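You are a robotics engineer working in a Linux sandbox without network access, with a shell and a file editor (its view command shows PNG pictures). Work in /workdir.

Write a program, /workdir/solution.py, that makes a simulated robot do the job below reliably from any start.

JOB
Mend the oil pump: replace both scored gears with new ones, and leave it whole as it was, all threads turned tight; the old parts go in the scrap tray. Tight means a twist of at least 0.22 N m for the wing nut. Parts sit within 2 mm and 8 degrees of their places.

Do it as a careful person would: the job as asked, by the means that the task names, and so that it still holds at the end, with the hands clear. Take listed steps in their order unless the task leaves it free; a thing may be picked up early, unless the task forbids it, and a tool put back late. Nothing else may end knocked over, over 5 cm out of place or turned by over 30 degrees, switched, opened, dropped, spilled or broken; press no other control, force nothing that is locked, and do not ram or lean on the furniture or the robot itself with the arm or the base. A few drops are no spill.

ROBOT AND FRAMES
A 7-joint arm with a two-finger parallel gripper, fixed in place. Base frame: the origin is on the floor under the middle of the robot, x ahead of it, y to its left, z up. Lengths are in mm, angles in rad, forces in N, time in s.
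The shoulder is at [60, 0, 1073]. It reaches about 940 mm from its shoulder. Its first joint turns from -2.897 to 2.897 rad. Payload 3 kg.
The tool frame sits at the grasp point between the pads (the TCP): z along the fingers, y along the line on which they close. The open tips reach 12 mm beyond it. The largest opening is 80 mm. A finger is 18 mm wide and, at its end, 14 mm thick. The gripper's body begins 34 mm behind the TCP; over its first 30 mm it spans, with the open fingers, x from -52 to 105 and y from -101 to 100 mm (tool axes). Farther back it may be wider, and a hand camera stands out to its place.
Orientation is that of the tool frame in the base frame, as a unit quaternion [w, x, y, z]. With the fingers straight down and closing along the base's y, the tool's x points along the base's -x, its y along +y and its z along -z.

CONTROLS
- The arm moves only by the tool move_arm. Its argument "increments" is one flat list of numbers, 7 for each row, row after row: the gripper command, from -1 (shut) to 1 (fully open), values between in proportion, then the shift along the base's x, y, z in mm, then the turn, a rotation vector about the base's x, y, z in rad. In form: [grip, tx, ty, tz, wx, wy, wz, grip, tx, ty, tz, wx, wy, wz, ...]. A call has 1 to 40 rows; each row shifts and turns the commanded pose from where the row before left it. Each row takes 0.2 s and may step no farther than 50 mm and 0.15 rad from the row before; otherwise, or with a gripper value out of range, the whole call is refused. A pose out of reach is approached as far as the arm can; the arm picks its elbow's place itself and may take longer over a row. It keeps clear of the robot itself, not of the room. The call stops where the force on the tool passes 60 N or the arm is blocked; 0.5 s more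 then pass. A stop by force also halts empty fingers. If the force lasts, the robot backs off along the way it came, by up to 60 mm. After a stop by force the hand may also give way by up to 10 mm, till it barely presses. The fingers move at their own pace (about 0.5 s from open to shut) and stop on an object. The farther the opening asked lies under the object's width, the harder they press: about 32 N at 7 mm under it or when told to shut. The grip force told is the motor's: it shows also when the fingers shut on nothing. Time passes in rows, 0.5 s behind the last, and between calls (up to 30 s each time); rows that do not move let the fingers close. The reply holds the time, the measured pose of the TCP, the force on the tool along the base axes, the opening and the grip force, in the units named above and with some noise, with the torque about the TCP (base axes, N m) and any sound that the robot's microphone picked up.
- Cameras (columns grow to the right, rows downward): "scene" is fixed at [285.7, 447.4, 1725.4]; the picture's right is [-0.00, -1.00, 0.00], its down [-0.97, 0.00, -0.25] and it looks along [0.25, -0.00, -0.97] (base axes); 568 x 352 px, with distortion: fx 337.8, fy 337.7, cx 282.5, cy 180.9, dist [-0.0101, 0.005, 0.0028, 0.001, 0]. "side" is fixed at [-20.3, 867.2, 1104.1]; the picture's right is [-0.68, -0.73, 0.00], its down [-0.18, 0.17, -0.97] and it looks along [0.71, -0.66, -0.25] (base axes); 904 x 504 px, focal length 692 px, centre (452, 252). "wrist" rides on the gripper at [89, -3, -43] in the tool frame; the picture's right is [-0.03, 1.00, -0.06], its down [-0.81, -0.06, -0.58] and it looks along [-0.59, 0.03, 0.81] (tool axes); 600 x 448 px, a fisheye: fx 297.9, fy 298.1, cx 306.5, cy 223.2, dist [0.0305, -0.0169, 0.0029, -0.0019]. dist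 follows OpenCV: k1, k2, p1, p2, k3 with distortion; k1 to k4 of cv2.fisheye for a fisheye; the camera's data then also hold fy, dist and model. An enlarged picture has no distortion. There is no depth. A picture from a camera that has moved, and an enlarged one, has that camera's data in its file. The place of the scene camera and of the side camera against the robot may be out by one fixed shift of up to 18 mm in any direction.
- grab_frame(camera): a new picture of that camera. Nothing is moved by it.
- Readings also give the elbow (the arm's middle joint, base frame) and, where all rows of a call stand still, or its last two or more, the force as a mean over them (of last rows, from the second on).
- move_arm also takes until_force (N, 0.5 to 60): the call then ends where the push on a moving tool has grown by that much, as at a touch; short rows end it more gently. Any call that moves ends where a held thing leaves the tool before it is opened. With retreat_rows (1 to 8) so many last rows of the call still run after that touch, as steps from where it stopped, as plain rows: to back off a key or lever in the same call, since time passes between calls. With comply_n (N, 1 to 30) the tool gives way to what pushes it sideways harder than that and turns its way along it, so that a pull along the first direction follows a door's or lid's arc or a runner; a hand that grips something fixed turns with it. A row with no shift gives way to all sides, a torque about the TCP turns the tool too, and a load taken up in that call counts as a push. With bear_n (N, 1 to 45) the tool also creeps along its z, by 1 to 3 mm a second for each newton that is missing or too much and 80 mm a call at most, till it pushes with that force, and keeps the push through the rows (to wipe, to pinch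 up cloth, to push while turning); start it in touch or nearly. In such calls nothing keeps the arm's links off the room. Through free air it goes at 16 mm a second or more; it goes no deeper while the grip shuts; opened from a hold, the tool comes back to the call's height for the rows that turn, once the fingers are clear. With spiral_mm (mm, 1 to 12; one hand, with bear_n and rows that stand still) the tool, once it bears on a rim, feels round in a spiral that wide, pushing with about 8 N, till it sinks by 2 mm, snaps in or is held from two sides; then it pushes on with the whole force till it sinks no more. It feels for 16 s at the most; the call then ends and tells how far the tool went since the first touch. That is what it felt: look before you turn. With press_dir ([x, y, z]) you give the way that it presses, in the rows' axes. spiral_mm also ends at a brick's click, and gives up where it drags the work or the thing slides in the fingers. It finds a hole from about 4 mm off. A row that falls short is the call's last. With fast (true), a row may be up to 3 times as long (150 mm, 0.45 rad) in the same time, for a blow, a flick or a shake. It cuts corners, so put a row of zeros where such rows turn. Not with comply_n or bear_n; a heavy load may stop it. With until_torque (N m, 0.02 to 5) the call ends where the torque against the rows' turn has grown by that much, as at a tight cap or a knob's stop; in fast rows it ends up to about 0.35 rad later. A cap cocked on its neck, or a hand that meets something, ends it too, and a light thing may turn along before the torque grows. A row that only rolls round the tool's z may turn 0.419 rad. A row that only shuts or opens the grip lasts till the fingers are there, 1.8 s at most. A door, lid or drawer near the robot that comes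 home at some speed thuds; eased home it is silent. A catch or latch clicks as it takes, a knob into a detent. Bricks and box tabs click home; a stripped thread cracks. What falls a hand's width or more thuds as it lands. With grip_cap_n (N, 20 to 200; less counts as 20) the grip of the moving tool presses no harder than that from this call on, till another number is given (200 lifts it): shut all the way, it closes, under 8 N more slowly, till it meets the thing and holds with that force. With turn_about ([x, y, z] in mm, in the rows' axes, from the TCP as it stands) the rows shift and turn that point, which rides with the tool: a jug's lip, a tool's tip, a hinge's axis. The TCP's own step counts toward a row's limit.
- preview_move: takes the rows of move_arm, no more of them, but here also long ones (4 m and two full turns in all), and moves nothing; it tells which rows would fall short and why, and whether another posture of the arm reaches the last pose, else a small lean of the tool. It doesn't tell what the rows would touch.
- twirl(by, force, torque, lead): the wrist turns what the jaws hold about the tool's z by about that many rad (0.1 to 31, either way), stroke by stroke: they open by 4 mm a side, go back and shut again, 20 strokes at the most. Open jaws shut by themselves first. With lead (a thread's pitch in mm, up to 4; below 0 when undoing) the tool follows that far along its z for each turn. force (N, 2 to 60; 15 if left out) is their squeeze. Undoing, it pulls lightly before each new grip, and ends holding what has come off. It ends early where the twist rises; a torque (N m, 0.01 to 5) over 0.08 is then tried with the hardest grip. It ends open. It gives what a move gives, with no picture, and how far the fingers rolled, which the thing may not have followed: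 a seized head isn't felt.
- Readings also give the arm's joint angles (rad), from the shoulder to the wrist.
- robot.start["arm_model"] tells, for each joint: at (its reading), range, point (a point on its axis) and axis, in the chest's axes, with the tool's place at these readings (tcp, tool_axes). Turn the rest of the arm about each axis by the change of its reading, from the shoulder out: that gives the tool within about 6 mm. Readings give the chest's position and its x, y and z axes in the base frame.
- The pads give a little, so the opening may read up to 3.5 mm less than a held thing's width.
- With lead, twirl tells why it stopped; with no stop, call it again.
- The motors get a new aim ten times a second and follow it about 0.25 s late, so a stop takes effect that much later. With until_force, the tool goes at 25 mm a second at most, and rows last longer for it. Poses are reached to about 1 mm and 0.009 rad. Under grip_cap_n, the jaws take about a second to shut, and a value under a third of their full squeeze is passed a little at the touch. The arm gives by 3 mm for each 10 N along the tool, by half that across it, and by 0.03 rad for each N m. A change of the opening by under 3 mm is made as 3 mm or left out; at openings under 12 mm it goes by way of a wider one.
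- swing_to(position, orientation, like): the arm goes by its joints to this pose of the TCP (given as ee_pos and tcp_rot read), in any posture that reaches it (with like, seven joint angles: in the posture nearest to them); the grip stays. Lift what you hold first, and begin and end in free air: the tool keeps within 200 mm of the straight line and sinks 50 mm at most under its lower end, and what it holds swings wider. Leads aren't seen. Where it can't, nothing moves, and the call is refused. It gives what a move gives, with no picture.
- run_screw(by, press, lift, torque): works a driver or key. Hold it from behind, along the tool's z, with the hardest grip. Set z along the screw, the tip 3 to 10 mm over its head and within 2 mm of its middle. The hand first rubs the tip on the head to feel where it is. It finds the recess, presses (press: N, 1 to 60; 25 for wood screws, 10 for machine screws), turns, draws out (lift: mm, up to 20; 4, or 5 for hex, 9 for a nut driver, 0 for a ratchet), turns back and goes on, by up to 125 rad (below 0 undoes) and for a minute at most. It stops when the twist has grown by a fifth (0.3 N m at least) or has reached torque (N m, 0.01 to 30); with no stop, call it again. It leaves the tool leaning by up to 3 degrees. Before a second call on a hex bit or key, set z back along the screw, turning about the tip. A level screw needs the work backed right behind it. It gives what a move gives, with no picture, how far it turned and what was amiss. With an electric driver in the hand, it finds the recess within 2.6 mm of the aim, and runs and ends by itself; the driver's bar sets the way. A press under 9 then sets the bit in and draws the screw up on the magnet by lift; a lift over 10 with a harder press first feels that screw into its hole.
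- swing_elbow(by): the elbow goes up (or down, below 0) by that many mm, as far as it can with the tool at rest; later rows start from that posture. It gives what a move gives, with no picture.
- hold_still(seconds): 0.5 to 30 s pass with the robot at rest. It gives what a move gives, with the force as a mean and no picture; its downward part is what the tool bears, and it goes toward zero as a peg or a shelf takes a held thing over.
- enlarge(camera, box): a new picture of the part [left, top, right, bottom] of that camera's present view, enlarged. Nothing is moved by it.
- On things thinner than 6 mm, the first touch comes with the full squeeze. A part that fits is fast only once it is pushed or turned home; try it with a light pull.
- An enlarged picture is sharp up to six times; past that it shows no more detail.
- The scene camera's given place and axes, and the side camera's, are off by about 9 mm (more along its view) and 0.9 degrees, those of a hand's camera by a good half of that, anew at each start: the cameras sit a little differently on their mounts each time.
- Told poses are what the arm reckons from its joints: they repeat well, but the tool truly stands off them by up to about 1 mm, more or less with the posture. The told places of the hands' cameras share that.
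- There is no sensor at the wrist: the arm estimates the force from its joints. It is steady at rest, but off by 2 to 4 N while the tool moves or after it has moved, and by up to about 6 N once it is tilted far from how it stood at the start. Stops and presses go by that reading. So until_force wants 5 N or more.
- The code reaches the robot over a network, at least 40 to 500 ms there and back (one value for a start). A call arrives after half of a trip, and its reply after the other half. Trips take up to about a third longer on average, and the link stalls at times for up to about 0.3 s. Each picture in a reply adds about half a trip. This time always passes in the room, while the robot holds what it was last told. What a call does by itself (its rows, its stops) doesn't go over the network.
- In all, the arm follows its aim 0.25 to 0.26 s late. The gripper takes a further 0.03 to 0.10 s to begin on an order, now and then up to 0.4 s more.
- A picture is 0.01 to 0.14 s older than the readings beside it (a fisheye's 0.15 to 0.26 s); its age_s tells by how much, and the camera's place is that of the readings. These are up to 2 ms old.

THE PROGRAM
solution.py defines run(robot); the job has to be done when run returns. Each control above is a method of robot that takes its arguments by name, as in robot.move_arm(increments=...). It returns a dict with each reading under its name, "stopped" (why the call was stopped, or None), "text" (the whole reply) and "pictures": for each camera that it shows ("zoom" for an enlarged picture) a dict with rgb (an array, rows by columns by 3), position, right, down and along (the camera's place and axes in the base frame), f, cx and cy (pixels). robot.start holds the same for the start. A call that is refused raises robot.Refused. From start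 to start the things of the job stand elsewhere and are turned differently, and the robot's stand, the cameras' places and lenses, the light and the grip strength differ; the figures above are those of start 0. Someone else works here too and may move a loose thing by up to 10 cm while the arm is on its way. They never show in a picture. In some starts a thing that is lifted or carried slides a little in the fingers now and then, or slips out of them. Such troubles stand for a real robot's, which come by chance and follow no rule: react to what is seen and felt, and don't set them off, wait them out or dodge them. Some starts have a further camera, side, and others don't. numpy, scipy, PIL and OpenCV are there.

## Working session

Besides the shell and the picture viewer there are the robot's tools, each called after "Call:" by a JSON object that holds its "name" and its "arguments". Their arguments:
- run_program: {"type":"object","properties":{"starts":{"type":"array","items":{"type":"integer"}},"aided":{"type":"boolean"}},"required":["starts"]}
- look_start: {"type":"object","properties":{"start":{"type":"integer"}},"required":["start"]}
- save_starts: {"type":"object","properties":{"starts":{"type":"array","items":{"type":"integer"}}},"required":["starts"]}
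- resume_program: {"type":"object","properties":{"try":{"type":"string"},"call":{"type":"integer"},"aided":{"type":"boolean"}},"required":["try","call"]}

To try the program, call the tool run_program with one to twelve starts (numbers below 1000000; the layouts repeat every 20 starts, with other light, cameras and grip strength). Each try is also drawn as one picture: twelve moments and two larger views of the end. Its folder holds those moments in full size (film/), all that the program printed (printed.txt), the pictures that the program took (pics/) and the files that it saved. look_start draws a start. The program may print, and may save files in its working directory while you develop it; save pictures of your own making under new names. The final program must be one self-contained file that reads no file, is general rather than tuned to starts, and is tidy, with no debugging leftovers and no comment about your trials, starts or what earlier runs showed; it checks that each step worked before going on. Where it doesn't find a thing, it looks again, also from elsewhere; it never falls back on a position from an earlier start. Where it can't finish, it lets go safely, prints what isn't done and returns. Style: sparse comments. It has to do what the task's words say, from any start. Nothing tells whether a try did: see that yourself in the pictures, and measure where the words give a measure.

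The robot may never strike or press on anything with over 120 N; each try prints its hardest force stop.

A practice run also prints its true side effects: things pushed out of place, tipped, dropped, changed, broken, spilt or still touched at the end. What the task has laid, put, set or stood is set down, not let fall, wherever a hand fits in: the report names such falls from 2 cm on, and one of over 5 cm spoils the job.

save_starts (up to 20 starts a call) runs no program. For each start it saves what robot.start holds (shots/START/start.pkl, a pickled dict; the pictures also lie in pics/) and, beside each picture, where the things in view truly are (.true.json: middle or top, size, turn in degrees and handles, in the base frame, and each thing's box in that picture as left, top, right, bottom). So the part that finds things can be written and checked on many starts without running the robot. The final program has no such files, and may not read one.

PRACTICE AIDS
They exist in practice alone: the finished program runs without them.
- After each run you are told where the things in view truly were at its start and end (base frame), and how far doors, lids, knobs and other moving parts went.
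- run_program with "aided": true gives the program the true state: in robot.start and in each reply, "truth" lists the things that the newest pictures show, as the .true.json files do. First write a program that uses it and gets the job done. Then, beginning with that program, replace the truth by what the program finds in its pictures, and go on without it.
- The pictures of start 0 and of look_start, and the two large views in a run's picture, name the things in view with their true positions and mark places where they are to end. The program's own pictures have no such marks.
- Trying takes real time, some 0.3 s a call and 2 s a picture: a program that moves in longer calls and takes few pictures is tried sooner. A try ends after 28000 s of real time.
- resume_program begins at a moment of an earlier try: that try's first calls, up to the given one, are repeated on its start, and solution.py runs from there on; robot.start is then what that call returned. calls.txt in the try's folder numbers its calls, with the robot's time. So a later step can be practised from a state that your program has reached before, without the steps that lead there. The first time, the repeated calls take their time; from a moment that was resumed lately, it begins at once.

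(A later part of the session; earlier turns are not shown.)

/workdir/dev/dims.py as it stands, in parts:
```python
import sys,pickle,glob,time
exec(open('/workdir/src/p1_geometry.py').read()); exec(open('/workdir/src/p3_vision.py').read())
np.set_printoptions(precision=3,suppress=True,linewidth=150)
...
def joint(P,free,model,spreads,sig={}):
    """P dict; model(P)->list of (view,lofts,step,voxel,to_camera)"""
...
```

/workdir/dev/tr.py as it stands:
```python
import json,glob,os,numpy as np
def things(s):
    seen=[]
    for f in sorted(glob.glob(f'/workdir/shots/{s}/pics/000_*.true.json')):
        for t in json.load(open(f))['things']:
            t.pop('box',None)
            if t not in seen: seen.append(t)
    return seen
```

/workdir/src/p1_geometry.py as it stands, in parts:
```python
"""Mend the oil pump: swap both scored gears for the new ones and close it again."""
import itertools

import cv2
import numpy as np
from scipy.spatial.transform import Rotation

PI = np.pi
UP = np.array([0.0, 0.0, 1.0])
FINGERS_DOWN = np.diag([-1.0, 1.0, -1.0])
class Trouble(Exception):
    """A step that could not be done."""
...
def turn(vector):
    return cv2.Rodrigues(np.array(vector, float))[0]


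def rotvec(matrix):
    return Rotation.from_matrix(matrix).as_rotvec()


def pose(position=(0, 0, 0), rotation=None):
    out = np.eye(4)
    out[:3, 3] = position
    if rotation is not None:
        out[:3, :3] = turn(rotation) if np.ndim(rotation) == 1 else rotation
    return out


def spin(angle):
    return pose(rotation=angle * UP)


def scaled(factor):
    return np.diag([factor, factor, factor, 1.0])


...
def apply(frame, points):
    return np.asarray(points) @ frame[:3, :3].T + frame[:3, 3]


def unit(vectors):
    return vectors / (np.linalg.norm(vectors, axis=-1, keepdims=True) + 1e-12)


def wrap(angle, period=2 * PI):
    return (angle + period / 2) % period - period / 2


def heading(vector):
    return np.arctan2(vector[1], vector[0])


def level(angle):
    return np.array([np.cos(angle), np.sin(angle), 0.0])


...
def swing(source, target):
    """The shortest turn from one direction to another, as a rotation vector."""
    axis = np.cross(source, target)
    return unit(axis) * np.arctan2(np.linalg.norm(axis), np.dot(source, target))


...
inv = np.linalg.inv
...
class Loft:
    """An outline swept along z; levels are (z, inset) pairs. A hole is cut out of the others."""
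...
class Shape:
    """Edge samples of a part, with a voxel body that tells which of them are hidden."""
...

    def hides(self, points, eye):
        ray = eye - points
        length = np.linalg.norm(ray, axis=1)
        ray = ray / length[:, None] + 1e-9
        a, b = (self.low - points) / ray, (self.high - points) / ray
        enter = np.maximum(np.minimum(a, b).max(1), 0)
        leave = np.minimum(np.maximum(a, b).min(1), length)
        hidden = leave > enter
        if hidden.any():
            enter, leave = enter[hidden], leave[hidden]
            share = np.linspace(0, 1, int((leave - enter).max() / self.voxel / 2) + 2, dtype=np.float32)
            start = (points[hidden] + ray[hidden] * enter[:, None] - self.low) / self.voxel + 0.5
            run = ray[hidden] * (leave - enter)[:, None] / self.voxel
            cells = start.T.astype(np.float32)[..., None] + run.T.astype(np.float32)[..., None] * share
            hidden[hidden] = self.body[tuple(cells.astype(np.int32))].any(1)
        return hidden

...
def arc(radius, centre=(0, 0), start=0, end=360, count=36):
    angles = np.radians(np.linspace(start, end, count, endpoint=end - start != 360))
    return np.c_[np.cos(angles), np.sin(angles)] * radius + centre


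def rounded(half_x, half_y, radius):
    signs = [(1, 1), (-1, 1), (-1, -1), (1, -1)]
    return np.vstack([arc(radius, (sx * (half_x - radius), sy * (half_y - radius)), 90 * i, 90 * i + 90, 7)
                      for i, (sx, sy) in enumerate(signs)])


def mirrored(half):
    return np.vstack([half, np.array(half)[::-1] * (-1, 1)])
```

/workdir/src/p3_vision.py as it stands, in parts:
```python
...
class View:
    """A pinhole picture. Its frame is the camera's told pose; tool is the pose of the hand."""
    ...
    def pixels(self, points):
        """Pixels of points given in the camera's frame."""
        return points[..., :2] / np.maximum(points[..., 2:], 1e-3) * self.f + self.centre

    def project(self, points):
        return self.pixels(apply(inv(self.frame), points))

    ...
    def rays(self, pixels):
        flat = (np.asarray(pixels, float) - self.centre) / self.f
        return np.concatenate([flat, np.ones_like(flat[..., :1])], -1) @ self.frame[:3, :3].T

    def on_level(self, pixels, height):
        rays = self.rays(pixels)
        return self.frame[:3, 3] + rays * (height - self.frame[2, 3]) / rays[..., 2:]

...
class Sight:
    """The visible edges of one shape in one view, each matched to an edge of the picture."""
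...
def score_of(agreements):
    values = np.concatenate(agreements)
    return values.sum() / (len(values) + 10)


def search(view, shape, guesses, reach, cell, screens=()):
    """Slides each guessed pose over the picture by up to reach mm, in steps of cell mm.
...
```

View /workdir/v/a.png

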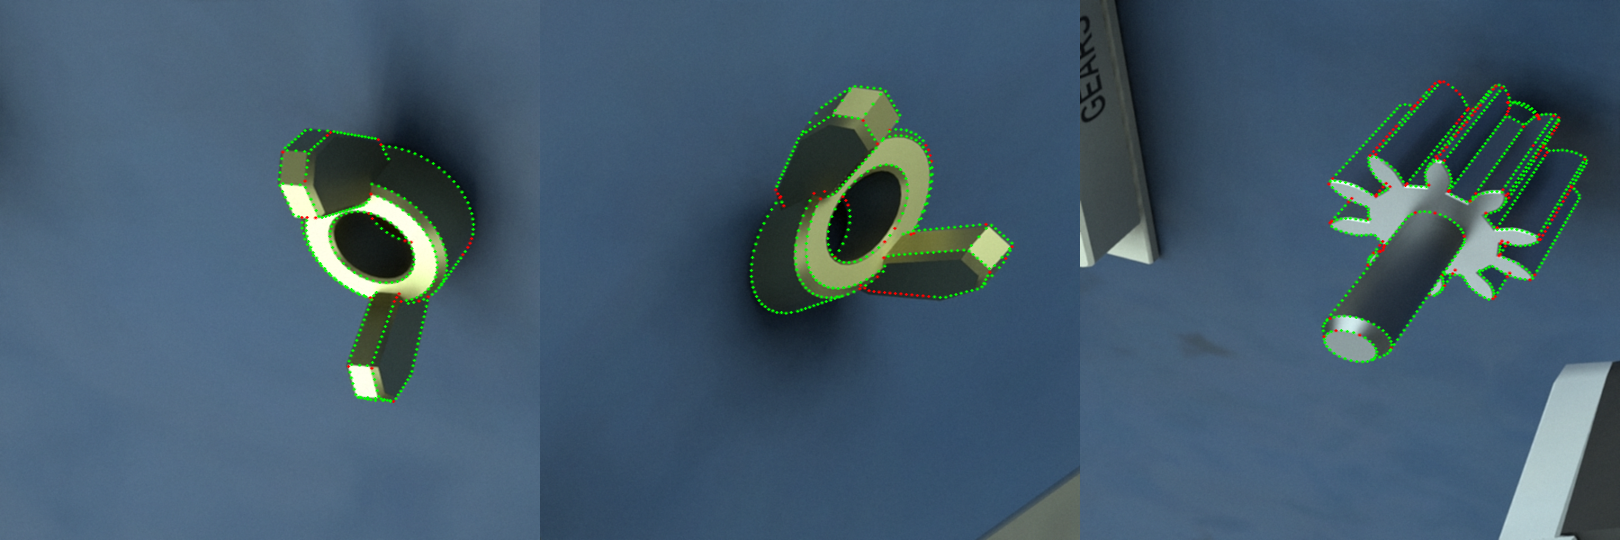

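```bash
cd /workdir; df -h . | tail -1; du -sh runs; cat > src/p2_parts.py <<'EOF'
# The parts at their nominal size, in mm. The pump's frame stands on the bench under its middle.

PLATE_HALF, PLATE_TOP = (82.6, 68.0), 10.2
FACE, STUD_TOP = 62.6, 86.1
STUDS = [(-48.5, -32.0), (48.5, -32.0), (0.0, 45.55)]
BORES = [(-17.68, 0.0), (17.68, 0.0)]
GEAR_FOOT, STUB, GEAR_FACE, GEAR_LENGTH, SHAFT_RADIUS, TIP_RADIUS = 27.3, 12.3, 34.8, 60.5, 5.71, 20.5
TOOTH = PI / 5
LID, BOSS_TOP, BOSS_HALF = 7.1, 24.75, (30.05, 11.67)
HUB_RADIUS, HUB_TOP, WING_SPAN = 7.8, 9.8, 31.0
PITCH, THREAD_LENGTH = 1.25, 6.25

FLANGE = mirrored(np.vstack([
    arc(7.9, (22.6, -38.3), 90, 56.5, 3), arc(11.6, STUDS[1], -123.5, 56.5, 15),
    arc(7.9, (54.35, -12.55), 236.5, 161, 6), arc(30.4, (18.17, 0), -15, 88, 16),
    arc(7.9, (19.5, 38.3), 258, 180, 6), arc(11.6, STUDS[2], 0, 84, 8)]))


def pump_shape():
    lofts = [Loft(rounded(*PLATE_HALF, 8.3), [(0, 0), (PLATE_TOP - 0.8, 0), (PLATE_TOP, 0.8)]),
             Loft(FLANGE, [(PLATE_TOP, 0), (FACE, 0)])]
    lofts += [Loft(arc(6.56, bolt), [(PLATE_TOP, 0), (11.9, 0)])
              for bolt in itertools.product((-69.9, 69.9), (-55.3, 55.3))]
    lofts += [Loft(arc(3.76, stud, count=24), [(FACE, 0), (STUD_TOP - 2, 0), (STUD_TOP, 1.25)]) for stud in STUDS]
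    lofts.append(Loft(mirrored(arc(22.2, BORES[1], -101.25, 101.25, 10)), [(39.5, 0.6), (FACE, 0)], hole=True))
    lofts += [Loft(arc(7.1, bore), [(38.5, 1), (39.5, 0)], hole=True) for bore in BORES]
    return Shape(lofts, 2.0, 1.0)


def cover_shape():
    lofts = [Loft(FLANGE, [(0, 0), (LID - 0.35, 0), (LID, 0.35)]),
             Loft(rounded(*BOSS_HALF, 11.66), [(LID, 0), (BOSS_TOP - 1.15, 0), (BOSS_TOP, 1.15)])]
    lofts += [Loft(arc(6.29, bore), [(0, 0), (BOSS_TOP, 0)], hole=True) for bore in BORES]
    lofts += [Loft(arc(4.28, stud), [(0, 0), (LID, 0)], hole=True) for stud in STUDS]
    return Shape(lofts, 1.5, 0.7)


def gear_shape():
    flank = np.array([(12.55, 1.9), (16, 2.45), (18.5, 1.9), (TIP_RADIUS, 0.63)])
    tooth = np.vstack([flank * (1, -1), flank[::-1]])
    teeth = np.vstack([tooth @ spin(i * TOOTH)[:2, :2].T for i in range(10)])
    return Shape([Loft(teeth, [(STUB, 0), (GEAR_FACE, 0)]),
                  Loft(arc(SHAFT_RADIUS), [(0, 1.4), (1.85, 0), (STUB, 0)]),
                  Loft(arc(SHAFT_RADIUS), [(GEAR_FACE, 0), (GEAR_LENGTH - 1.85, 0), (GEAR_LENGTH, 1.4)])], 1.0, 0.5)


def nut_shape():
    wing = [(6, 2.85), (10.43, 4.2), (15.28, 12.4), (15.5, 17.4), (13.18, 19.9), (9.15, 19.35), (5.97, 10.7)]
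    lofts = [Loft(arc(HUB_RADIUS), [(0, 0.85), (0.85, 0), (HUB_TOP - 0.8, 0), (HUB_TOP, 0.8)])]
    lofts += [Loft(wing, [(-1.3, 0), (1.3, 0)], spin(side) @ pose(rotation=(PI / 2, 0, 0))) for side in (0, PI)]
    return Shape(lofts + [Loft(arc(4.5), [(0, 0), (HUB_TOP, 0)], hole=True)], 0.7, 0.4)


def finger_shape():
    """The finger on the tool's +y side, a little too large, with its pad at y = 0."""
    profile = [(-0.5, 13.5), (-0.5, -10), (7, -10), (19, -36), (40, -36), (16, -6), (16, 13.5)]
    return Shape([Loft(profile, [(-10.5, 0), (10.5, 0)], pose(rotation=np.roll(np.eye(3), 1, 0)))], 4.0, 0.7)


EOF
python3 - <<'EOF'
p='/workdir/src/p1_geometry.py'; s=open(p).read()
s=s.replace('import itertools\n','import copy\nimport itertools\n')
s=s.replace('''    def hides(self, points, eye):''','''    def resized(self, factor):
        other = copy.copy(self)
        for name in ("voxel", "corners", "low", "high", "middle", "radius", "points"):
            setattr(other, name, getattr(self, name) * factor)
        return other

    def hides(self, points, eye):''')
open(p,'w').write(s)
EOF
cat > src/p4_arm.py <<'EOF'
# ---------------------------------------------------------------- the arm

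SHOULDER = np.array([60.0, 0.0, 1073.0])
EASY_ROLL = 0.6
ROLL_RANGE = (-1.85, 3.4)


def hand_pose(position, yaw, lean=(0, 0, 0)):
    """The tool's pose with the fingers down, turned by yaw and then leant by a rotation vector."""
    return pose(position, turn(lean) @ turn(yaw * UP) @ FINGERS_DOWN)


def bearing(position):
    return heading(position[:2] - SHOULDER[:2])


def yaw_and_lean(tool):
    """The inverse of hand_pose, with the yaw unwrapped to the range of the last joint."""
    lean = swing(-UP, tool[:3, 2])
    yaw = heading((turn(-lean) @ tool[:3, :3] @ FINGERS_DOWN)[:, 0])
    middle = bearing(tool[:3, 3]) + np.mean(ROLL_RANGE)
    return middle + wrap(yaw - middle), lean


def roll_of(tool):
    return yaw_and_lean(tool)[0] - bearing(tool[:3, 3])


def stretch(tool):
    """The distance from the shoulder to the wrist, as a share of the most it can be."""
    arm = apply(inv(tool), SHOULDER) + (0, 0, 207)
    return np.hypot(np.hypot(arm[0], arm[1]) - 88, arm[2]) / 719


def between(start, end, pace):
    """Poses from start to end in steps that the arm accepts, never turning through the wrist's stop."""
    (yaw0, lean0), (yaw1, lean1) = yaw_and_lean(start), yaw_and_lean(end)
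    shift = end[:3, 3] - start[:3, 3]
    angle = abs(yaw1 - yaw0) + np.linalg.norm(lean1 - lean0)
    count = int(max(np.linalg.norm(shift) / pace, angle / 0.14)) + 1
    return [hand_pose(start[:3, 3] + t * shift, yaw0 + t * (yaw1 - yaw0), lean0 + t * (lean1 - lean0))
            for t in np.arange(1, count + 1) / count]


class Arm:
    def __init__(self, robot):
        self.robot = robot
        self.read(robot.start)
        self.aim = self.tool.copy()
        self.opening = self.width
        self.lens = robot.start["pictures"].get("wrist") or self.picture("wrist")
        self.mount = inv(self.tool) @ View(self.lens).frame
        self.mount_error = np.eye(4)

    def read(self, reply):
        w, x, y, z = reply["tcp_rot"]
        self.tool = pose(reply["ee_pos"], Rotation.from_quat([x, y, z, w]).as_matrix())
        self.width = float(reply["width"])
        self.force = np.array(reply.get("mean force", reply["contact_force"]), float)
        self.twist = float(reply["wrist_torque"][2])

    def row(self, shift=(0, 0, 0), rotation=(0, 0, 0)):
        return [float(v) for v in (np.clip(self.opening / 40 - 1, -1, 1), *shift, *rotation)]

    def rows_through(self, targets, pace):
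        rows, last = [], self.aim
        for target in targets:
            for step in between(last, target, pace):
                rows.append(self.row(step[:3, 3] - last[:3, 3], rotvec(step[:3, :3] @ last[:3, :3].T)))
                last = step
        return rows

    def send(self, rows, **options):
        """Runs the rows and tells whether all of them were done."""
        for first in range(0, len(rows), 40):
            batch = rows[first:first + 40]
            reply = self.robot.move_arm(increments=sum(batch, []), **options)
            self.read(reply)
            if reply["stopped"] or "out of reach" in reply["text"]:
                way = unit(np.sum(batch, 0)[1:4])
                if "on the row's line" in reply["text"]:
                    self.aim = pose(way * (way @ (self.tool - self.aim)[:3, 3])) @ self.aim
                else:
                    self.aim = self.tool.copy()
                return False
            for row in batch:
                self.aim = pose(self.aim[:3, 3] + row[1:4], turn(row[4:]) @ self.aim[:3, :3])
        return True

    def move(self, *targets, pace=35, rest=0, **options):
        return self.send(self.rows_through(targets, pace) + [self.row()] * rest, **options)

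    def shift(self, vector, **options):
        return self.move(pose(vector) @ self.aim, **options)

    def settle(self, target, within=0.3):
        """Goes to a pose in free air and takes out what the joints' friction leaves over."""
        if not self.move(target, pace=12):
            return False
        for _ in range(4):
            miss = target[:3, 3] - self.tool[:3, 3]
            skew = rotvec(target[:3, :3] @ self.tool[:3, :3].T)
            if np.linalg.norm(miss) > 10 or np.linalg.norm(skew) > 0.1:
                self.aim = self.tool.copy()
                return False
            if np.hypot(*miss[:2]) < within and abs(miss[2]) < 2 * within and np.linalg.norm(skew) < 0.025 * within:
                break
            if not self.send([self.row(0.9 * miss, 0.9 * skew)]):
                return False
            self.aim = target.copy()
        return True

    def grip(self, opening):
        self.opening = opening
        self.send([self.row()] * 2)
        return self.width

    def reaches(self, *targets):
        rows, last = [], self.aim
        for target in targets:
            steps = between(last, target, 50)
            for step in steps[:-1][5::6] + [target]:
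                rows.append(self.row(step[:3, 3] - last[:3, 3], rotvec(step[:3, :3] @ last[:3, :3].T)))
                last = step
        try:
            return "would fall short" not in self.robot.preview_move(increments=sum(rows, []))
        except self.robot.Refused:
            return False

    def picture(self, camera):
        return self.robot.grab_frame(camera=camera)["pictures"][camera]

    def camera(self, tool=None):
        return (self.tool if tool is None else tool) @ self.mount_error @ self.mount

    def fisheye(self, points):
        """Where the hand camera shows these points now."""
        seen = apply(inv(self.camera()), points)
        radius = np.hypot(seen[..., 0], seen[..., 1]) + 1e-9
        angle = np.minimum(np.arctan2(radius, seen[..., 2]), 1.4)
        bent = angle * np.polyval([*self.lens["dist"][3::-1], 1], angle ** 2)
        lens = self.lens
        return seen[..., :2] * (bent / radius)[..., None] * (lens["f"], lens["fy"]) + (lens["cx"], lens["cy"])

    def look(self, point, radius):
        """An enlarged picture of what lies within radius of the point."""
        half = self.lens["f"] * np.arctan(radius / np.linalg.norm(point - self.camera()[:3, 3]))
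        view = View(enlarged(self.robot, "wrist", self.lens, self.fisheye(point), max(half, 48)),
                    self.tool, self.width)
        view.told = view.frame
        view.frame = self.tool @ self.mount_error @ inv(self.tool) @ view.told
        return view

    def viewpoint(self, point, distance, yaw, lean=(0, 0, 0), slant=0.6):
        """The tool's pose from which the point is seen at that distance, slant rad off the fingers' way."""
        tool = hand_pose((0, 0, 0), yaw, lean)
        sight = tool[:3, :3] @ (-np.sin(slant), 0, np.cos(slant))
        return pose(point - self.camera(tool)[:3, 3] - distance * sight) @ tool


def enlarged(robot, camera, picture, pixel, half):
    size = np.array(picture["rgb"].shape[1::-1])
    half = int(min(half, size.min() / 2))
    col, row = np.clip(pixel, half, size - half).astype(int).tolist()
    return robot.enlarge(camera=camera, box=[col - half, row - half, col + half, row + half])["pictures"]["zoom"]


EOF
cat > src/p5_survey.py <<'EOF'
# ---------------------------------------------------------------- finding the pump

def hue_mask(rgb, low, high, saturation):
    hsv = cv2.cvtColor(cv2.GaussianBlur(rgb, (0, 0), 1).astype(np.float32) / 255, cv2.COLOR_RGB2HSV)
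    return ((hsv[..., 0] - low) % 360 < high - low) & (hsv[..., 1] > saturation) & (hsv[..., 2] > 0.08)


def disc(radius):
    return cv2.getStructuringElement(cv2.MORPH_ELLIPSE, (2 * int(radius) + 1,) * 2)


def hulls(mask, least_area):
    """The convex outlines of a mask's patches, the largest first."""
    mask = cv2.morphologyEx(mask.astype(np.uint8), cv2.MORPH_OPEN, disc(1))
    contours = cv2.findContours(mask, cv2.RETR_EXTERNAL, cv2.CHAIN_APPROX_SIMPLE)[0]
    found = [cv2.convexHull(c)[:, 0] for c in contours]
    return sorted((h for h in found if cv2.contourArea(h) > least_area), key=cv2.contourArea, reverse=True)


def filled(outline, shape):
    return cv2.fillConvexPoly(np.zeros(shape[:2], np.uint8), np.round(outline).astype(np.int32), 1)


def plate_guesses(view):
    """Rough poses of yellow plates in a view, first those with the most blue bench around them."""
    bench = hue_mask(view.rgb, 165, 275, 0.15)
    found = []
    for hull in hulls(hue_mask(view.rgb, 22, 70, 0.33), (40 * view.f / 1000) ** 2)[:8]:
        inner = cv2.dilate(filled(hull, view.rgb.shape), disc(2))
        rim = cv2.dilate(inner, disc(4)) > inner
        flat = view.on_level(hull, view.frame[2, 3] - 1000)
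        centre, sides, angle = cv2.minAreaRect(flat[:, :2].astype(np.float32))
        share = 2 * np.sqrt(np.prod(PLATE_HALF) / np.prod(sides))
        if 0.65 < min(sides) / max(sides) and bench[rim].mean() > 0.3 and share < 2:
            position = view.frame[:3, 3] + share * (np.r_[centre, flat[0, 2]] - view.frame[:3, 3])
            found.append((bench[rim].mean(), pose(position - PLATE_TOP * UP, np.radians(angle) * UP)))
    return [guess for _, guess in sorted(found, key=lambda item: -item[0])]


def slid(view, shape, guess, pixel, keep_height=True):
    """The guess moved so that the shape's middle shows at the pixel."""
    middle = apply(guess, shape.middle)
    eye = view.frame[:3, 3]
    if keep_height:
        return pose(view.on_level(pixel, middle[2]) - middle) @ guess
    return pose(eye + unit(view.rays(pixel)) * np.linalg.norm(middle - eye) - middle) @ guess


def nudged(frame, x, pivot):
    """The frame shifted by x[:3] and turned by x[3:] about a point given in its own axes."""
    centre = apply(frame, pivot)
    return pose(centre + x[:3], x[3:6]) @ pose(-centre) @ frame


class Survey:
    """Finds the closed pump, and from it the parts' size and the true seat of the hand camera."""

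    def __init__(self, arm):
        self.arm = arm
        self.shapes = [(pump_shape(), np.eye(4)), (cover_shape(), pose(FACE * UP))]
        self.finger = finger_shape()

    def fingers(self, view):
        if view.tool is None:
            return []
        hand = inv(view.frame) @ view.tool
        return [(self.finger, hand @ spin(side) @ pose((0, view.opening / 2, 0))) for side in (0, PI)]

    def match(self, view, guess, turns, depths):
        """The pose of a pump of nominal size that explains the view, or None."""
        body, eye = self.shapes[0][0], view.frame[:3, 3]
        guesses = [pose((depth - 1) * (guess[:3, 3] - eye)) @ guess @ spin(angle)
                   for depth in depths for angle in turns]
        lid = [(self.shapes[1][0], None)][:0]
        best = (0.45, None)
        for _, start, pixel in search(view, body, guesses, 50, 1.5, lid)[:4]:
            start = slid(view, body, start, pixel, keep_height=False)
            x, agreement = fit([(view, shape) for shape, _ in self.shapes],
                               lambda x: [inv(view.frame) @ nudged(start, x, body.middle) @ seat
                                          for _, seat in self.shapes],
                               [30, 30, 30, 0.02, 0.02, 0.1], [3, 3, 2, 2, 1.3, 0.9, 0.6], self.fingers)
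            if score_of(agreement) > best[0]:
                best = (score_of(agreement), nudged(start, x, body.middle))
            if best[0] > 0.58:
                break
        return best[1]

    def from_scene(self):
        picture = self.arm.picture("scene")
        wide = View(picture)
        for guess in plate_guesses(wide)[:3]:
            middle = guess[:3, 3] + 40 * UP
            half = 125 * wide.f / np.linalg.norm(middle - wide.frame[:3, 3])
            view = View(enlarged(self.arm.robot, "scene", picture, wide.project(middle), half))
            turns = np.add.outer(np.arange(4) * PI / 2, [-0.05, 0, 0.05]).ravel()
            found = self.match(view, guess, turns, [1, 0.96, 1.04, 1.08])
            if found is not None:
                return found
        return None

    def from_hand(self):
        view = self.arm.look(apply(self.arm.camera(), (0, -40, 400)), 360)
        for guess in plate_guesses(view)[:3]:
            turns = np.add.outer(np.arange(4) * PI / 2, np.linspace(-0.18, 0.18, 7)).ravel()
            close = self.arm.look(guess[:3, 3] + 40 * UP, 130)
            found = self.match(close, guess, turns, np.linspace(0.85, 1.15, 7))
            if found is not None:
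                return found
        return None

    def rough(self):
        """The pump's pose to a few centimetres; the arm steps aside if it is in the way."""
        arm = self.arm
        first = bearing(arm.tool[:3, 3])
        for side in (None, -0.7, 0.7, 0, -1.3, 1.3):
            if side is not None:
                angle = np.clip(first + side, -1.2, 1.6)
                arm.move(hand_pose(SHOULDER + 400 * level(angle) + 40 * UP, angle), rest=2)
            for attempt in (self.from_scene, self.from_hand):
                found = attempt()
                if found is not None:
                    return found
        raise Trouble("the pump was not found")

    def gather(self):
        """Views of the pump from all round, each with the pose that the pump has in it."""
        arm, guess = self.arm, self.rough()
        ahead = bearing(guess[:3, 3])
        out, across = level(ahead), level(ahead + PI / 2)
        stations = [(370, 0, 0 * out), (215, 0, -0.45 * across), (205, -1.4, 0 * out), (205, 0, 0.35 * out),
                    (205, 0.5, -0.35 * out), (205, 1.5, 0 * out), (205, 2.7, -0.1 * across)]
        sightings = []
        arm.opening = 80
        for distance, roll, lean in stations:
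            middle = guess[:3, 3] + 50 * UP
            arm.move(arm.viewpoint(middle, distance, ahead + roll, lean), rest=2)
            view = arm.look(middle, 100 if sightings else 140)
            depths = [1, 0.96, 1.04] if sightings else np.linspace(0.82, 1.18, 13)
            found = self.match(view, guess, [0, -0.04, 0.04], depths)
            if found is not None:
                sightings.append((view, found))
                guess = pose(np.mean([f[:3, 3] for _, f in sightings], 0), heading(found[:3, 0]) * UP)
            elif not sightings:
                raise Trouble("the hand camera does not see the pump")
        if len(sightings) < 5:
            raise Trouble("too few clear views of the pump")
        return guess, sightings

    def run(self):
        """Calibrates the hand camera; returns the pump's pose and the parts' size."""
        guess, sightings = self.gather()
        mount = self.arm.mount

        def unpack(x):
            error = pose(mount[:3, 3] + x[:3], x[3:6]) @ pose(-mount[:3, 3])
            return error, pose(x[6:9]) @ guess @ spin(x[9]), 1 + x[10]

        def in_camera(view, x):
            error, pump, size = unpack(x)
            return inv(view.tool @ error @ inv(view.tool) @ view.told) @ pump @ scaled(size)

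        def mismatch(x):
            marks = np.array([(*stud, FACE) for stud in STUDS] + [(0, 0, 0)])
            gaps = [(apply(in_camera(v, x), marks) / (1 + x[10]) - apply(inv(v.frame) @ f, marks)) * (1, 1, 0.4)
                    for v, f in sightings]
            return np.r_[np.ravel(gaps), 0.3 * x / sigma]

        sigma = np.array([6, 6, 6, 0.01, 0.01, 0.01, 50, 50, 50, 0.1, 0.05])
        start = least_squares(mismatch, np.zeros(11), x_scale=sigma, loss="soft_l1", f_scale=0.5).x
        x, agreement = fit([(view, shape) for view, _ in sightings for shape, _ in self.shapes],
                           lambda x: [in_camera(view, start + x) @ seat
                                      for view, _ in sightings for _, seat in self.shapes],
                           sigma, [1.2, 0.8, 0.6, 0.45, 0.35], self.fingers)
        if score_of(agreement) < 0.42:
            raise Trouble("the views of the pump do not agree")
        self.arm.mount_error, pump, size = unpack(start + x)
        self.views = [view for view, _ in sightings]
        for view in self.views:
            view.frame = view.tool @ self.arm.mount_error @ inv(view.tool) @ view.told
        return pump, size


EOF
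sed -i 's/^from scipy.spatial.transform import Rotation/from scipy.optimize import least_squares\nfrom scipy.spatial.transform import Rotation/' src/p1_geometry.py
sed -i '/lid = \[(self.shapes/d; s/guesses, 50, 1.5, lid)/guesses, 50, 1.5)/' src/p5_survey.py
cat > dev/rec.py <<'EOF'


# ======== development recorder
import pickle as _pk, time as _tm, traceback as _tb
np.set_printoptions(precision=2, suppress=True, linewidth=200)
class _Rec:
    def __init__(s, robot):
        s._r = robot; s.start = robot.start; s.Refused = robot.Refused; s.n = 0; s.t = 0
        s.f = open('log.pkl', 'wb'); s.txt = open('log.txt', 'w'); s.put('start', {}, robot.start)
    def put(s, name, kw, r):
        q = {k: v for k, v in r.items() if k != 'pictures'}
        q['pictures'] = {c: {k: (cv2.imencode('.jpg', v, [1, 97, cv2.IMWRITE_JPEG_SAMPLING_FACTOR, cv2.IMWRITE_JPEG_SAMPLING_FACTOR_444])[1] if k == 'rgb' else v) for k, v in p.items()} for c, p in r.get('pictures', {}).items()}
        _pk.dump((name, kw, q), s.f); s.f.flush()
        s.t = r.get('time', s.t)
        who = '<'.join(f.name for f in _tb.extract_stack()[::-1] if f.filename == _tb.extract_stack()[-1].filename and f.name not in ('put', 'call', 'send', 'run', '_run'))
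        extra = [l[:110] for l in r['text'].split('\n') if not l.startswith(('time', 'ee_pos', 'tcp', 'contact', 'mean', 'wrist', 'width', 'gripper', 'joint', 'elbow', 'chest', 'stops so', 'taken')) and 'of its own' not in l]
        o = {k: v for k, v in kw.items() if k not in ('increments', 'box')}
        st = ' p%s F%s Tz%s w%s q7 %s' % (r['ee_pos'], r['contact_force'], r['wrist_torque'][2], r['width'], r['joint angles'][6]) if 'ee_pos' in r else ''
        print('%d t%.0f %s %s%s %s %s' % (s.n, s.t, name[:4], who[:70], st.replace(', ', ','), o or '', extra or ''), file=s.txt, flush=True)
    def __getattr__(s, name):
        def call(**kw):
            r = getattr(s._r, name)(**kw); s.n += 1; s.put(name, kw, r); return r
        return call
_run = run
def run(robot):
    global _R
    _R = _Rec(robot); t0 = _tm.time(); c0 = _tm.process_time()
    try: _run(_R)
    finally: print('wall %.0f cpu %.0f' % (_tm.time() - t0, _tm.process_time() - c0), file=_R.txt, flush=True)
def dbg(*a): print('   #', *a, file=_R.txt, flush=True)
_fit = fit
def fit(*a, **k):
    x, ag = _fit(*a, **k)
    who = '<'.join(f.name for f in _tb.extract_stack()[-2:-6:-1])
    print('   ~fit', who, len(ag), 'score %.2f' % score_of(ag), x, file=_R.txt, flush=True)
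    return x, ag
EOF
cat > dev/t_survey.py <<'EOF'
def run(robot):
    arm = Arm(robot); sv = Survey(arm)
    pump, k = sv.run()
    dbg('RESULT', pump[:3,3], np.degrees(heading(pump[:3,0])), k, (arm.mount_error@arm.mount)[:3,3], arm.mount[:3,3])
    _pk.dump((pump,k,arm.mount_error,arm.mount),open('cal.pkl','wb'))
    yaw = heading(pump[:3,1])
    for x in (0,-250,250):
        p = apply(pump,(x,-20,0))
        arm.move(arm.viewpoint(p, 420, yaw, slant=0.4), rest=2); arm.picture('wrist')
    arm.look(apply(pump,(290,0,20)),180)
EOF
cat > dev/build.sh <<'EOF'
#!/bin/bash
# build.sh [extra files...]  : dev build with recorder ; build.sh final : clean build
cd /workdir
if [ "$1" = final ]; then cat src/p*.py | grep -v '^ *dbg(' > solution.py; else cat src/p*.py "$@" dev/rec.py > solution.py; fi
python3 -m py_compile solution.py
EOF
chmod +x dev/build.sh; dev/build.sh dev/t_survey.py
cat > dev/lib.py <<'EOF'
import glob,pickle,sys,time
exec(''.join(open(f).read() for f in sorted(glob.glob('/workdir/src/p*.py'))))
np.set_printoptions(precision=2,suppress=True,linewidth=170)
def dbg(*a): print('#',*a)
def load(run):
    d=glob.glob(f'/workdir/runs/{run}*')[0]; f=open(d+'/log.pkl','rb'); L=[]
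    while True:
        try: L.append(pickle.load(f))
        except Exception: break
    return d,L
def dec(r):
    r=dict(r); r['pictures']={c:{**p,'rgb':cv2.imdecode(p['rgb'],1)} for c,p in r['pictures'].items()}; return r
def overlay(view,items,zoom=1,spread=0.5,screens=[]):
    im=cv2.resize(view.rgb[:,:,::-1],None,fx=zoom,fy=zoom,interpolation=cv2.INTER_AREA).copy()
    items=[(s,inv(view.frame)@f) for s,f in items]
    for i,(s,f) in enumerate(items):
        S=Sight(view,s,f,items[:i]+items[i+1:]+screens,spread)
        for p,a in zip(view.pixels(apply(f,S.points)),S.agreement(f)):
            cv2.circle(im,tuple(np.round(((p+.5)*zoom-.5)*8).astype(int).tolist()),6,(0,255,0) if a>.5 else (0,0,255),-1,cv2.LINE_AA,3)
    return im
def grid(ims,cols,out='/workdir/v/a.png'):
    ims=list(ims)
    while len(ims)%cols: ims.append(np.zeros_like(ims[0]))
    cv2.imwrite(out,np.vstack([np.hstack(ims[i:i+cols]) for i in range(0,len(ims),cols)]))
EOF
cd dev; python3 -c "
from lib import *
from tr import things
import os
for s in sorted(map(int,os.listdir('../shots'))):
    d=pickle.load(open(f'../shots/{s}/start.pkl','rb')); g=plate_guesses(View(d['pictures']['scene']))
    c=[t for t in things(s) if t['name']=='pump cover'][0]
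    print(s,len(g),[((x[:3,3]-c['centre']+[0,0,75]).round(),round(np.degrees(wrap(heading(x[:3,0])-np.radians(c['yaw']),PI/2)))) for x in g[:1]],end='; ')
"
```

```text
/dev/vda        252G  1.7G   80G   3% /
160M	runs
0 0 []; 1 1 [(array([-12.,  -5.,   6.]), 0)]; 2 1 [(array([-12.,  10., -35.]), -1)]; 3 1 [(array([ -4., -12., -58.]), 0)]; 4 1 [(array([-12.,   7., -44.]), -1)]; 5 1 [(array([ 7., -9., 13.]), 0)]; 6 1 [(array([-9., 12., 35.]), 1)]; 7 1 [(array([-20.,  -7.,  16.]), -1)]; 8 1 [(array([  5.,  22., -45.]), 1)]; 9 1 [(array([ -5.,  -5., -13.]), -1)]; 10 1 [(array([  1., -19.,  50.]), 0)]; 11 1 [(array([-1.,  6.,  4.]), 1)]; 12 1 [(array([ -6.,  -4., -24.]), -1)]; 13 1 [(array([-13.,  -1., -13.]), 0)]; 14 1 [(array([-10.,   4., -13.]), -1)]; 15 1 [(array([-19.,  -7.,  24.]), 0)]; 16 1 [(array([ 40., -12., -29.]), 0)]; 17 1 [(array([-17., -17.,  10.]), 0)]; 18 1 [(array([ -5., -25., -23.]), 1)]; 19 1 [(array([ -3.,  28., -30.]), -1)]; 20 1 [(array([ -1., -13.,  34.]), 0)]; 21 1 [(array([ 3., 25., 38.]), 0)]; 22 1 [(array([ -6.,   1., -19.]), 0)]; 33 1 [(array([-24.,   2.,   2.]), 0)]; 35 1 [(array([ 123.,   20., -372.]), -6)]; 40 1 [(array([-20.,  -1.,  27.]), -1)]; 41 1 [(array([-3.,  2.,  2.]), -1)]; 53 1 [(array([  3., -27.,   2.]), 0)]; 55 1 [(array([-34.,  -8.,  -8.]), 1)]; 60 0 []; 
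```

Call:
{"name": "run_program", "arguments": {"starts": [0,1,8,13]}}

```text
start 0: the program ran to its end; ended at 37 s after 24 calls; force stops 0; side effects: none; picture: runs/012_start0/film.png
truly, at the start (base frame, mm): new gear middle [400.0, 470.0, 771.0], turned 60.0 degrees; new gear middle [560.0, 467.0, 760.0], turned -137.0 degrees; pump cover middle [619.0, 347.0, 816.0], turned -49.0 degrees; wing nut middle [557.0, 358.0, 821.0], turned -49.0 degrees; wing nut middle [622.0, 283.0, 821.0], turned 151.0 degrees; wing nut middle [649.0, 373.0, 822.0], turned 23.0 degrees; scored gear middle [602.0, 356.0, 798.0], turned -49.0 degrees; scored gear middle [626.0, 328.0, 798.0], turned -31.0 degrees; scrap tray top [810.0, 146.0, 744.0], turned -65.0 degrees; scrap tray middle [810.0, 146.0, 758.0], turned -65.0 degrees
truly, at the end (base frame, mm): new gear middle [400.0, 470.0, 771.0], turned 60.0 degrees; new gear middle [560.0, 467.0, 760.0], turned -137.0 degrees; pump cover middle [619.0, 347.0, 816.0], turned -49.0 degrees; wing nut middle [557.0, 358.0, 821.0], turned -49.0 degrees; wing nut middle [622.0, 283.0, 821.0], turned 151.0 degrees; wing nut middle [649.0, 373.0, 822.0], turned 23.0 degrees; scored gear middle [602.0, 356.0, 798.0], turned -49.0 degrees; scored gear middle [626.0, 328.0, 798.0], turned -31.0 degrees; scrap tray top [810.0, 146.0, 744.0], turned -65.0 degrees; scrap tray middle [810.0, 146.0, 758.0], turned -65.0 degrees

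start 1: the program ran to its end; ended at 38 s after 23 calls; force stops 0; side effects: none; picture: runs/012_start1/film.png
truly, at the start (base frame, mm): new gear middle [640.0, 443.0, 771.0], turned 7.0 degrees; new gear middle [554.0, 393.0, 771.0], turned 90.0 degrees; pump cover middle [737.0, 338.0, 815.0], turned -50.0 degrees; wing nut middle [675.0, 351.0, 820.0], turned -50.0 degrees; wing nut middle [738.0, 275.0, 821.0], turned 69.0 degrees; wing nut middle [767.0, 363.0, 820.0], turned -50.0 degrees; scored gear middle [720.0, 347.0, 798.0], turned -50.0 degrees; scored gear middle [743.0, 320.0, 798.0], turned -32.0 degrees; scrap tray top [925.0, 131.0, 744.0], turned -59.0 degrees
truly, at the end (base frame, mm): new gear middle [640.0, 443.0, 771.0], turned 7.0 degrees; new gear middle [554.0, 393.0, 771.0], turned 90.0 degrees; pump cover middle [737.0, 338.0, 815.0], turned -50.0 degrees; wing nut middle [675.0, 351.0, 820.0], turned -50.0 degrees; wing nut middle [738.0, 275.0, 821.0], turned 69.0 degrees; wing nut middle [767.0, 363.0, 820.0], turned -50.0 degrees; scored gear middle [720.0, 347.0, 798.0], turned -50.0 degrees; scored gear middle [743.0, 320.0, 798.0], turned -32.0 degrees; scrap tray top [925.0, 131.0, 744.0], turned -59.0 degrees; scrap tray middle [925.0, 131.0, 757.0], turned -59.0 degrees

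start 8: the program ran to its end; ended at 42 s after 23 calls; force stops 0; side effects: none; picture: runs/012_start8/film.png
truly, at the start (base frame, mm): new gear middle [310.0, 771.0, 766.0], turned -110.0 degrees; new gear middle [392.0, 413.0, 766.0], turned 56.0 degrees; pump cover middle [527.0, 418.0, 810.0], turned -43.0 degrees; wing nut middle [465.0, 423.0, 815.0], turned -43.0 degrees; wing nut middle [536.0, 356.0, 817.0], turned -11.0 degrees; wing nut middle [554.0, 447.0, 816.0], turned 17.0 degrees; scored gear middle [510.0, 425.0, 793.0], turned -43.0 degrees; scored gear middle [536.0, 401.0, 793.0], turned -25.0 degrees; scrap tray top [733.0, 239.0, 739.0], turned -60.0 degrees
truly, at the end (base frame, mm): new gear middle [310.0, 771.0, 766.0], turned -110.0 degrees; new gear middle [392.0, 413.0, 766.0], turned 56.0 degrees; pump cover middle [527.0, 418.0, 810.0], turned -43.0 degrees; wing nut middle [465.0, 423.0, 815.0], turned -43.0 degrees; wing nut middle [536.0, 356.0, 817.0], turned -11.0 degrees; wing nut middle [554.0, 447.0, 816.0], turned 17.0 degrees; scored gear middle [510.0, 425.0, 793.0], turned -43.0 degrees; scored gear middle [536.0, 401.0, 793.0], turned -25.0 degrees; scrap tray top [733.0, 239.0, 739.0], turned -60.0 degrees; scrap tray middle [733.0, 239.0, 752.0], turned -60.0 degrees

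start 13: the program ran to its end; ended at 37 s after 23 calls; force stops 0; side effects: none; picture: runs/012_start13/film.png
truly, at the start (base frame, mm): new gear middle [256.0, 696.0, 755.0], turned 62.0 degrees; new gear middle [506.0, 543.0, 765.0], turned 70.0 degrees; pump cover middle [541.0, 403.0, 810.0], turned -40.0 degrees; wing nut middle [478.0, 404.0, 816.0], turned 95.0 degrees; wing nut middle [553.0, 341.0, 815.0], turned -107.0 degrees; wing nut middle [566.0, 433.0, 815.0], turned -90.0 degrees; scored gear middle [523.0, 409.0, 792.0], turned -40.0 degrees; scored gear middle [550.0, 386.0, 792.0], turned -22.0 degrees; scrap tray top [739.0, 241.0, 739.0], turned -26.0 degrees
truly, at the end (base frame, mm): new gear middle [256.0, 696.0, 755.0], turned 62.0 degrees; new gear middle [506.0, 543.0, 765.0], turned 70.0 degrees; pump cover middle [541.0, 403.0, 810.0], turned -40.0 degrees; wing nut middle [478.0, 404.0, 816.0], turned 95.0 degrees; wing nut middle [553.0, 341.0, 815.0], turned -107.0 degrees; wing nut middle [566.0, 433.0, 815.0], turned -90.0 degrees; scored gear middle [523.0, 409.0, 792.0], turned -40.0 degrees; scored gear middle [550.0, 386.0, 792.0], turned -22.0 degrees; scrap tray top [739.0, 241.0, 739.0], turned -26.0 degrees; scrap tray middle [739.0, 241.0, 752.0], turned -26.0 degrees
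```

```bash
cd /workdir; for d in $(ls -d runs/*|tail -4); do echo $d; grep -E "~fit" $d/log.txt | sed -E 's/.*~fit ([a-z]+<[a-z_]+).* score ([0-9.]+).*/\2/' | tr '\n' ' '; grep -E "RESULT|wall|reach|stop" $d/log.txt | cut -c1-250; done
```

```text
runs/012_start0
0.67 0.70 0.69 0.67 0.67 0.67 0.66 0.66 0.66    # RESULT [615.1  341.95 739.14] -49.162093877188475 1.0279708871353814 [ 87.49 -13.39 -40.46] [ 90.01  -3.88 -42.28]
wall 29 cpu 3
runs/012_start1
0.82 0.67 0.68 0.66 0.64 0.63 0.63 0.65 0.61    # RESULT [730.63 334.14 738.2 ] -50.19947495729265 1.0070468912952035 [ 80.48  -1.13 -40.84] [ 85.6  -0.8 -44.2]
wall 28 cpu 2
runs/012_start13
0.71 0.69 0.69 0.68 0.67 0.66 0.64 0.68 0.65    # RESULT [535.65 397.13 733.57] -39.403502536573875 1.004050760558437 [ 87.1    5.81 -36.76] [ 90.81  -3.41 -44.19]
wall 27 cpu 2
runs/012_start8
0.65 0.68 0.65 0.64 0.61 0.63 0.61 0.64 0.62    # RESULT [522.97 413.03 734.85] -42.852856807281995 1.002503325709348 [ 87.38   7.52 -40.44] [ 88.1   3.5 -43.9]
wall 29 cpu 3
```

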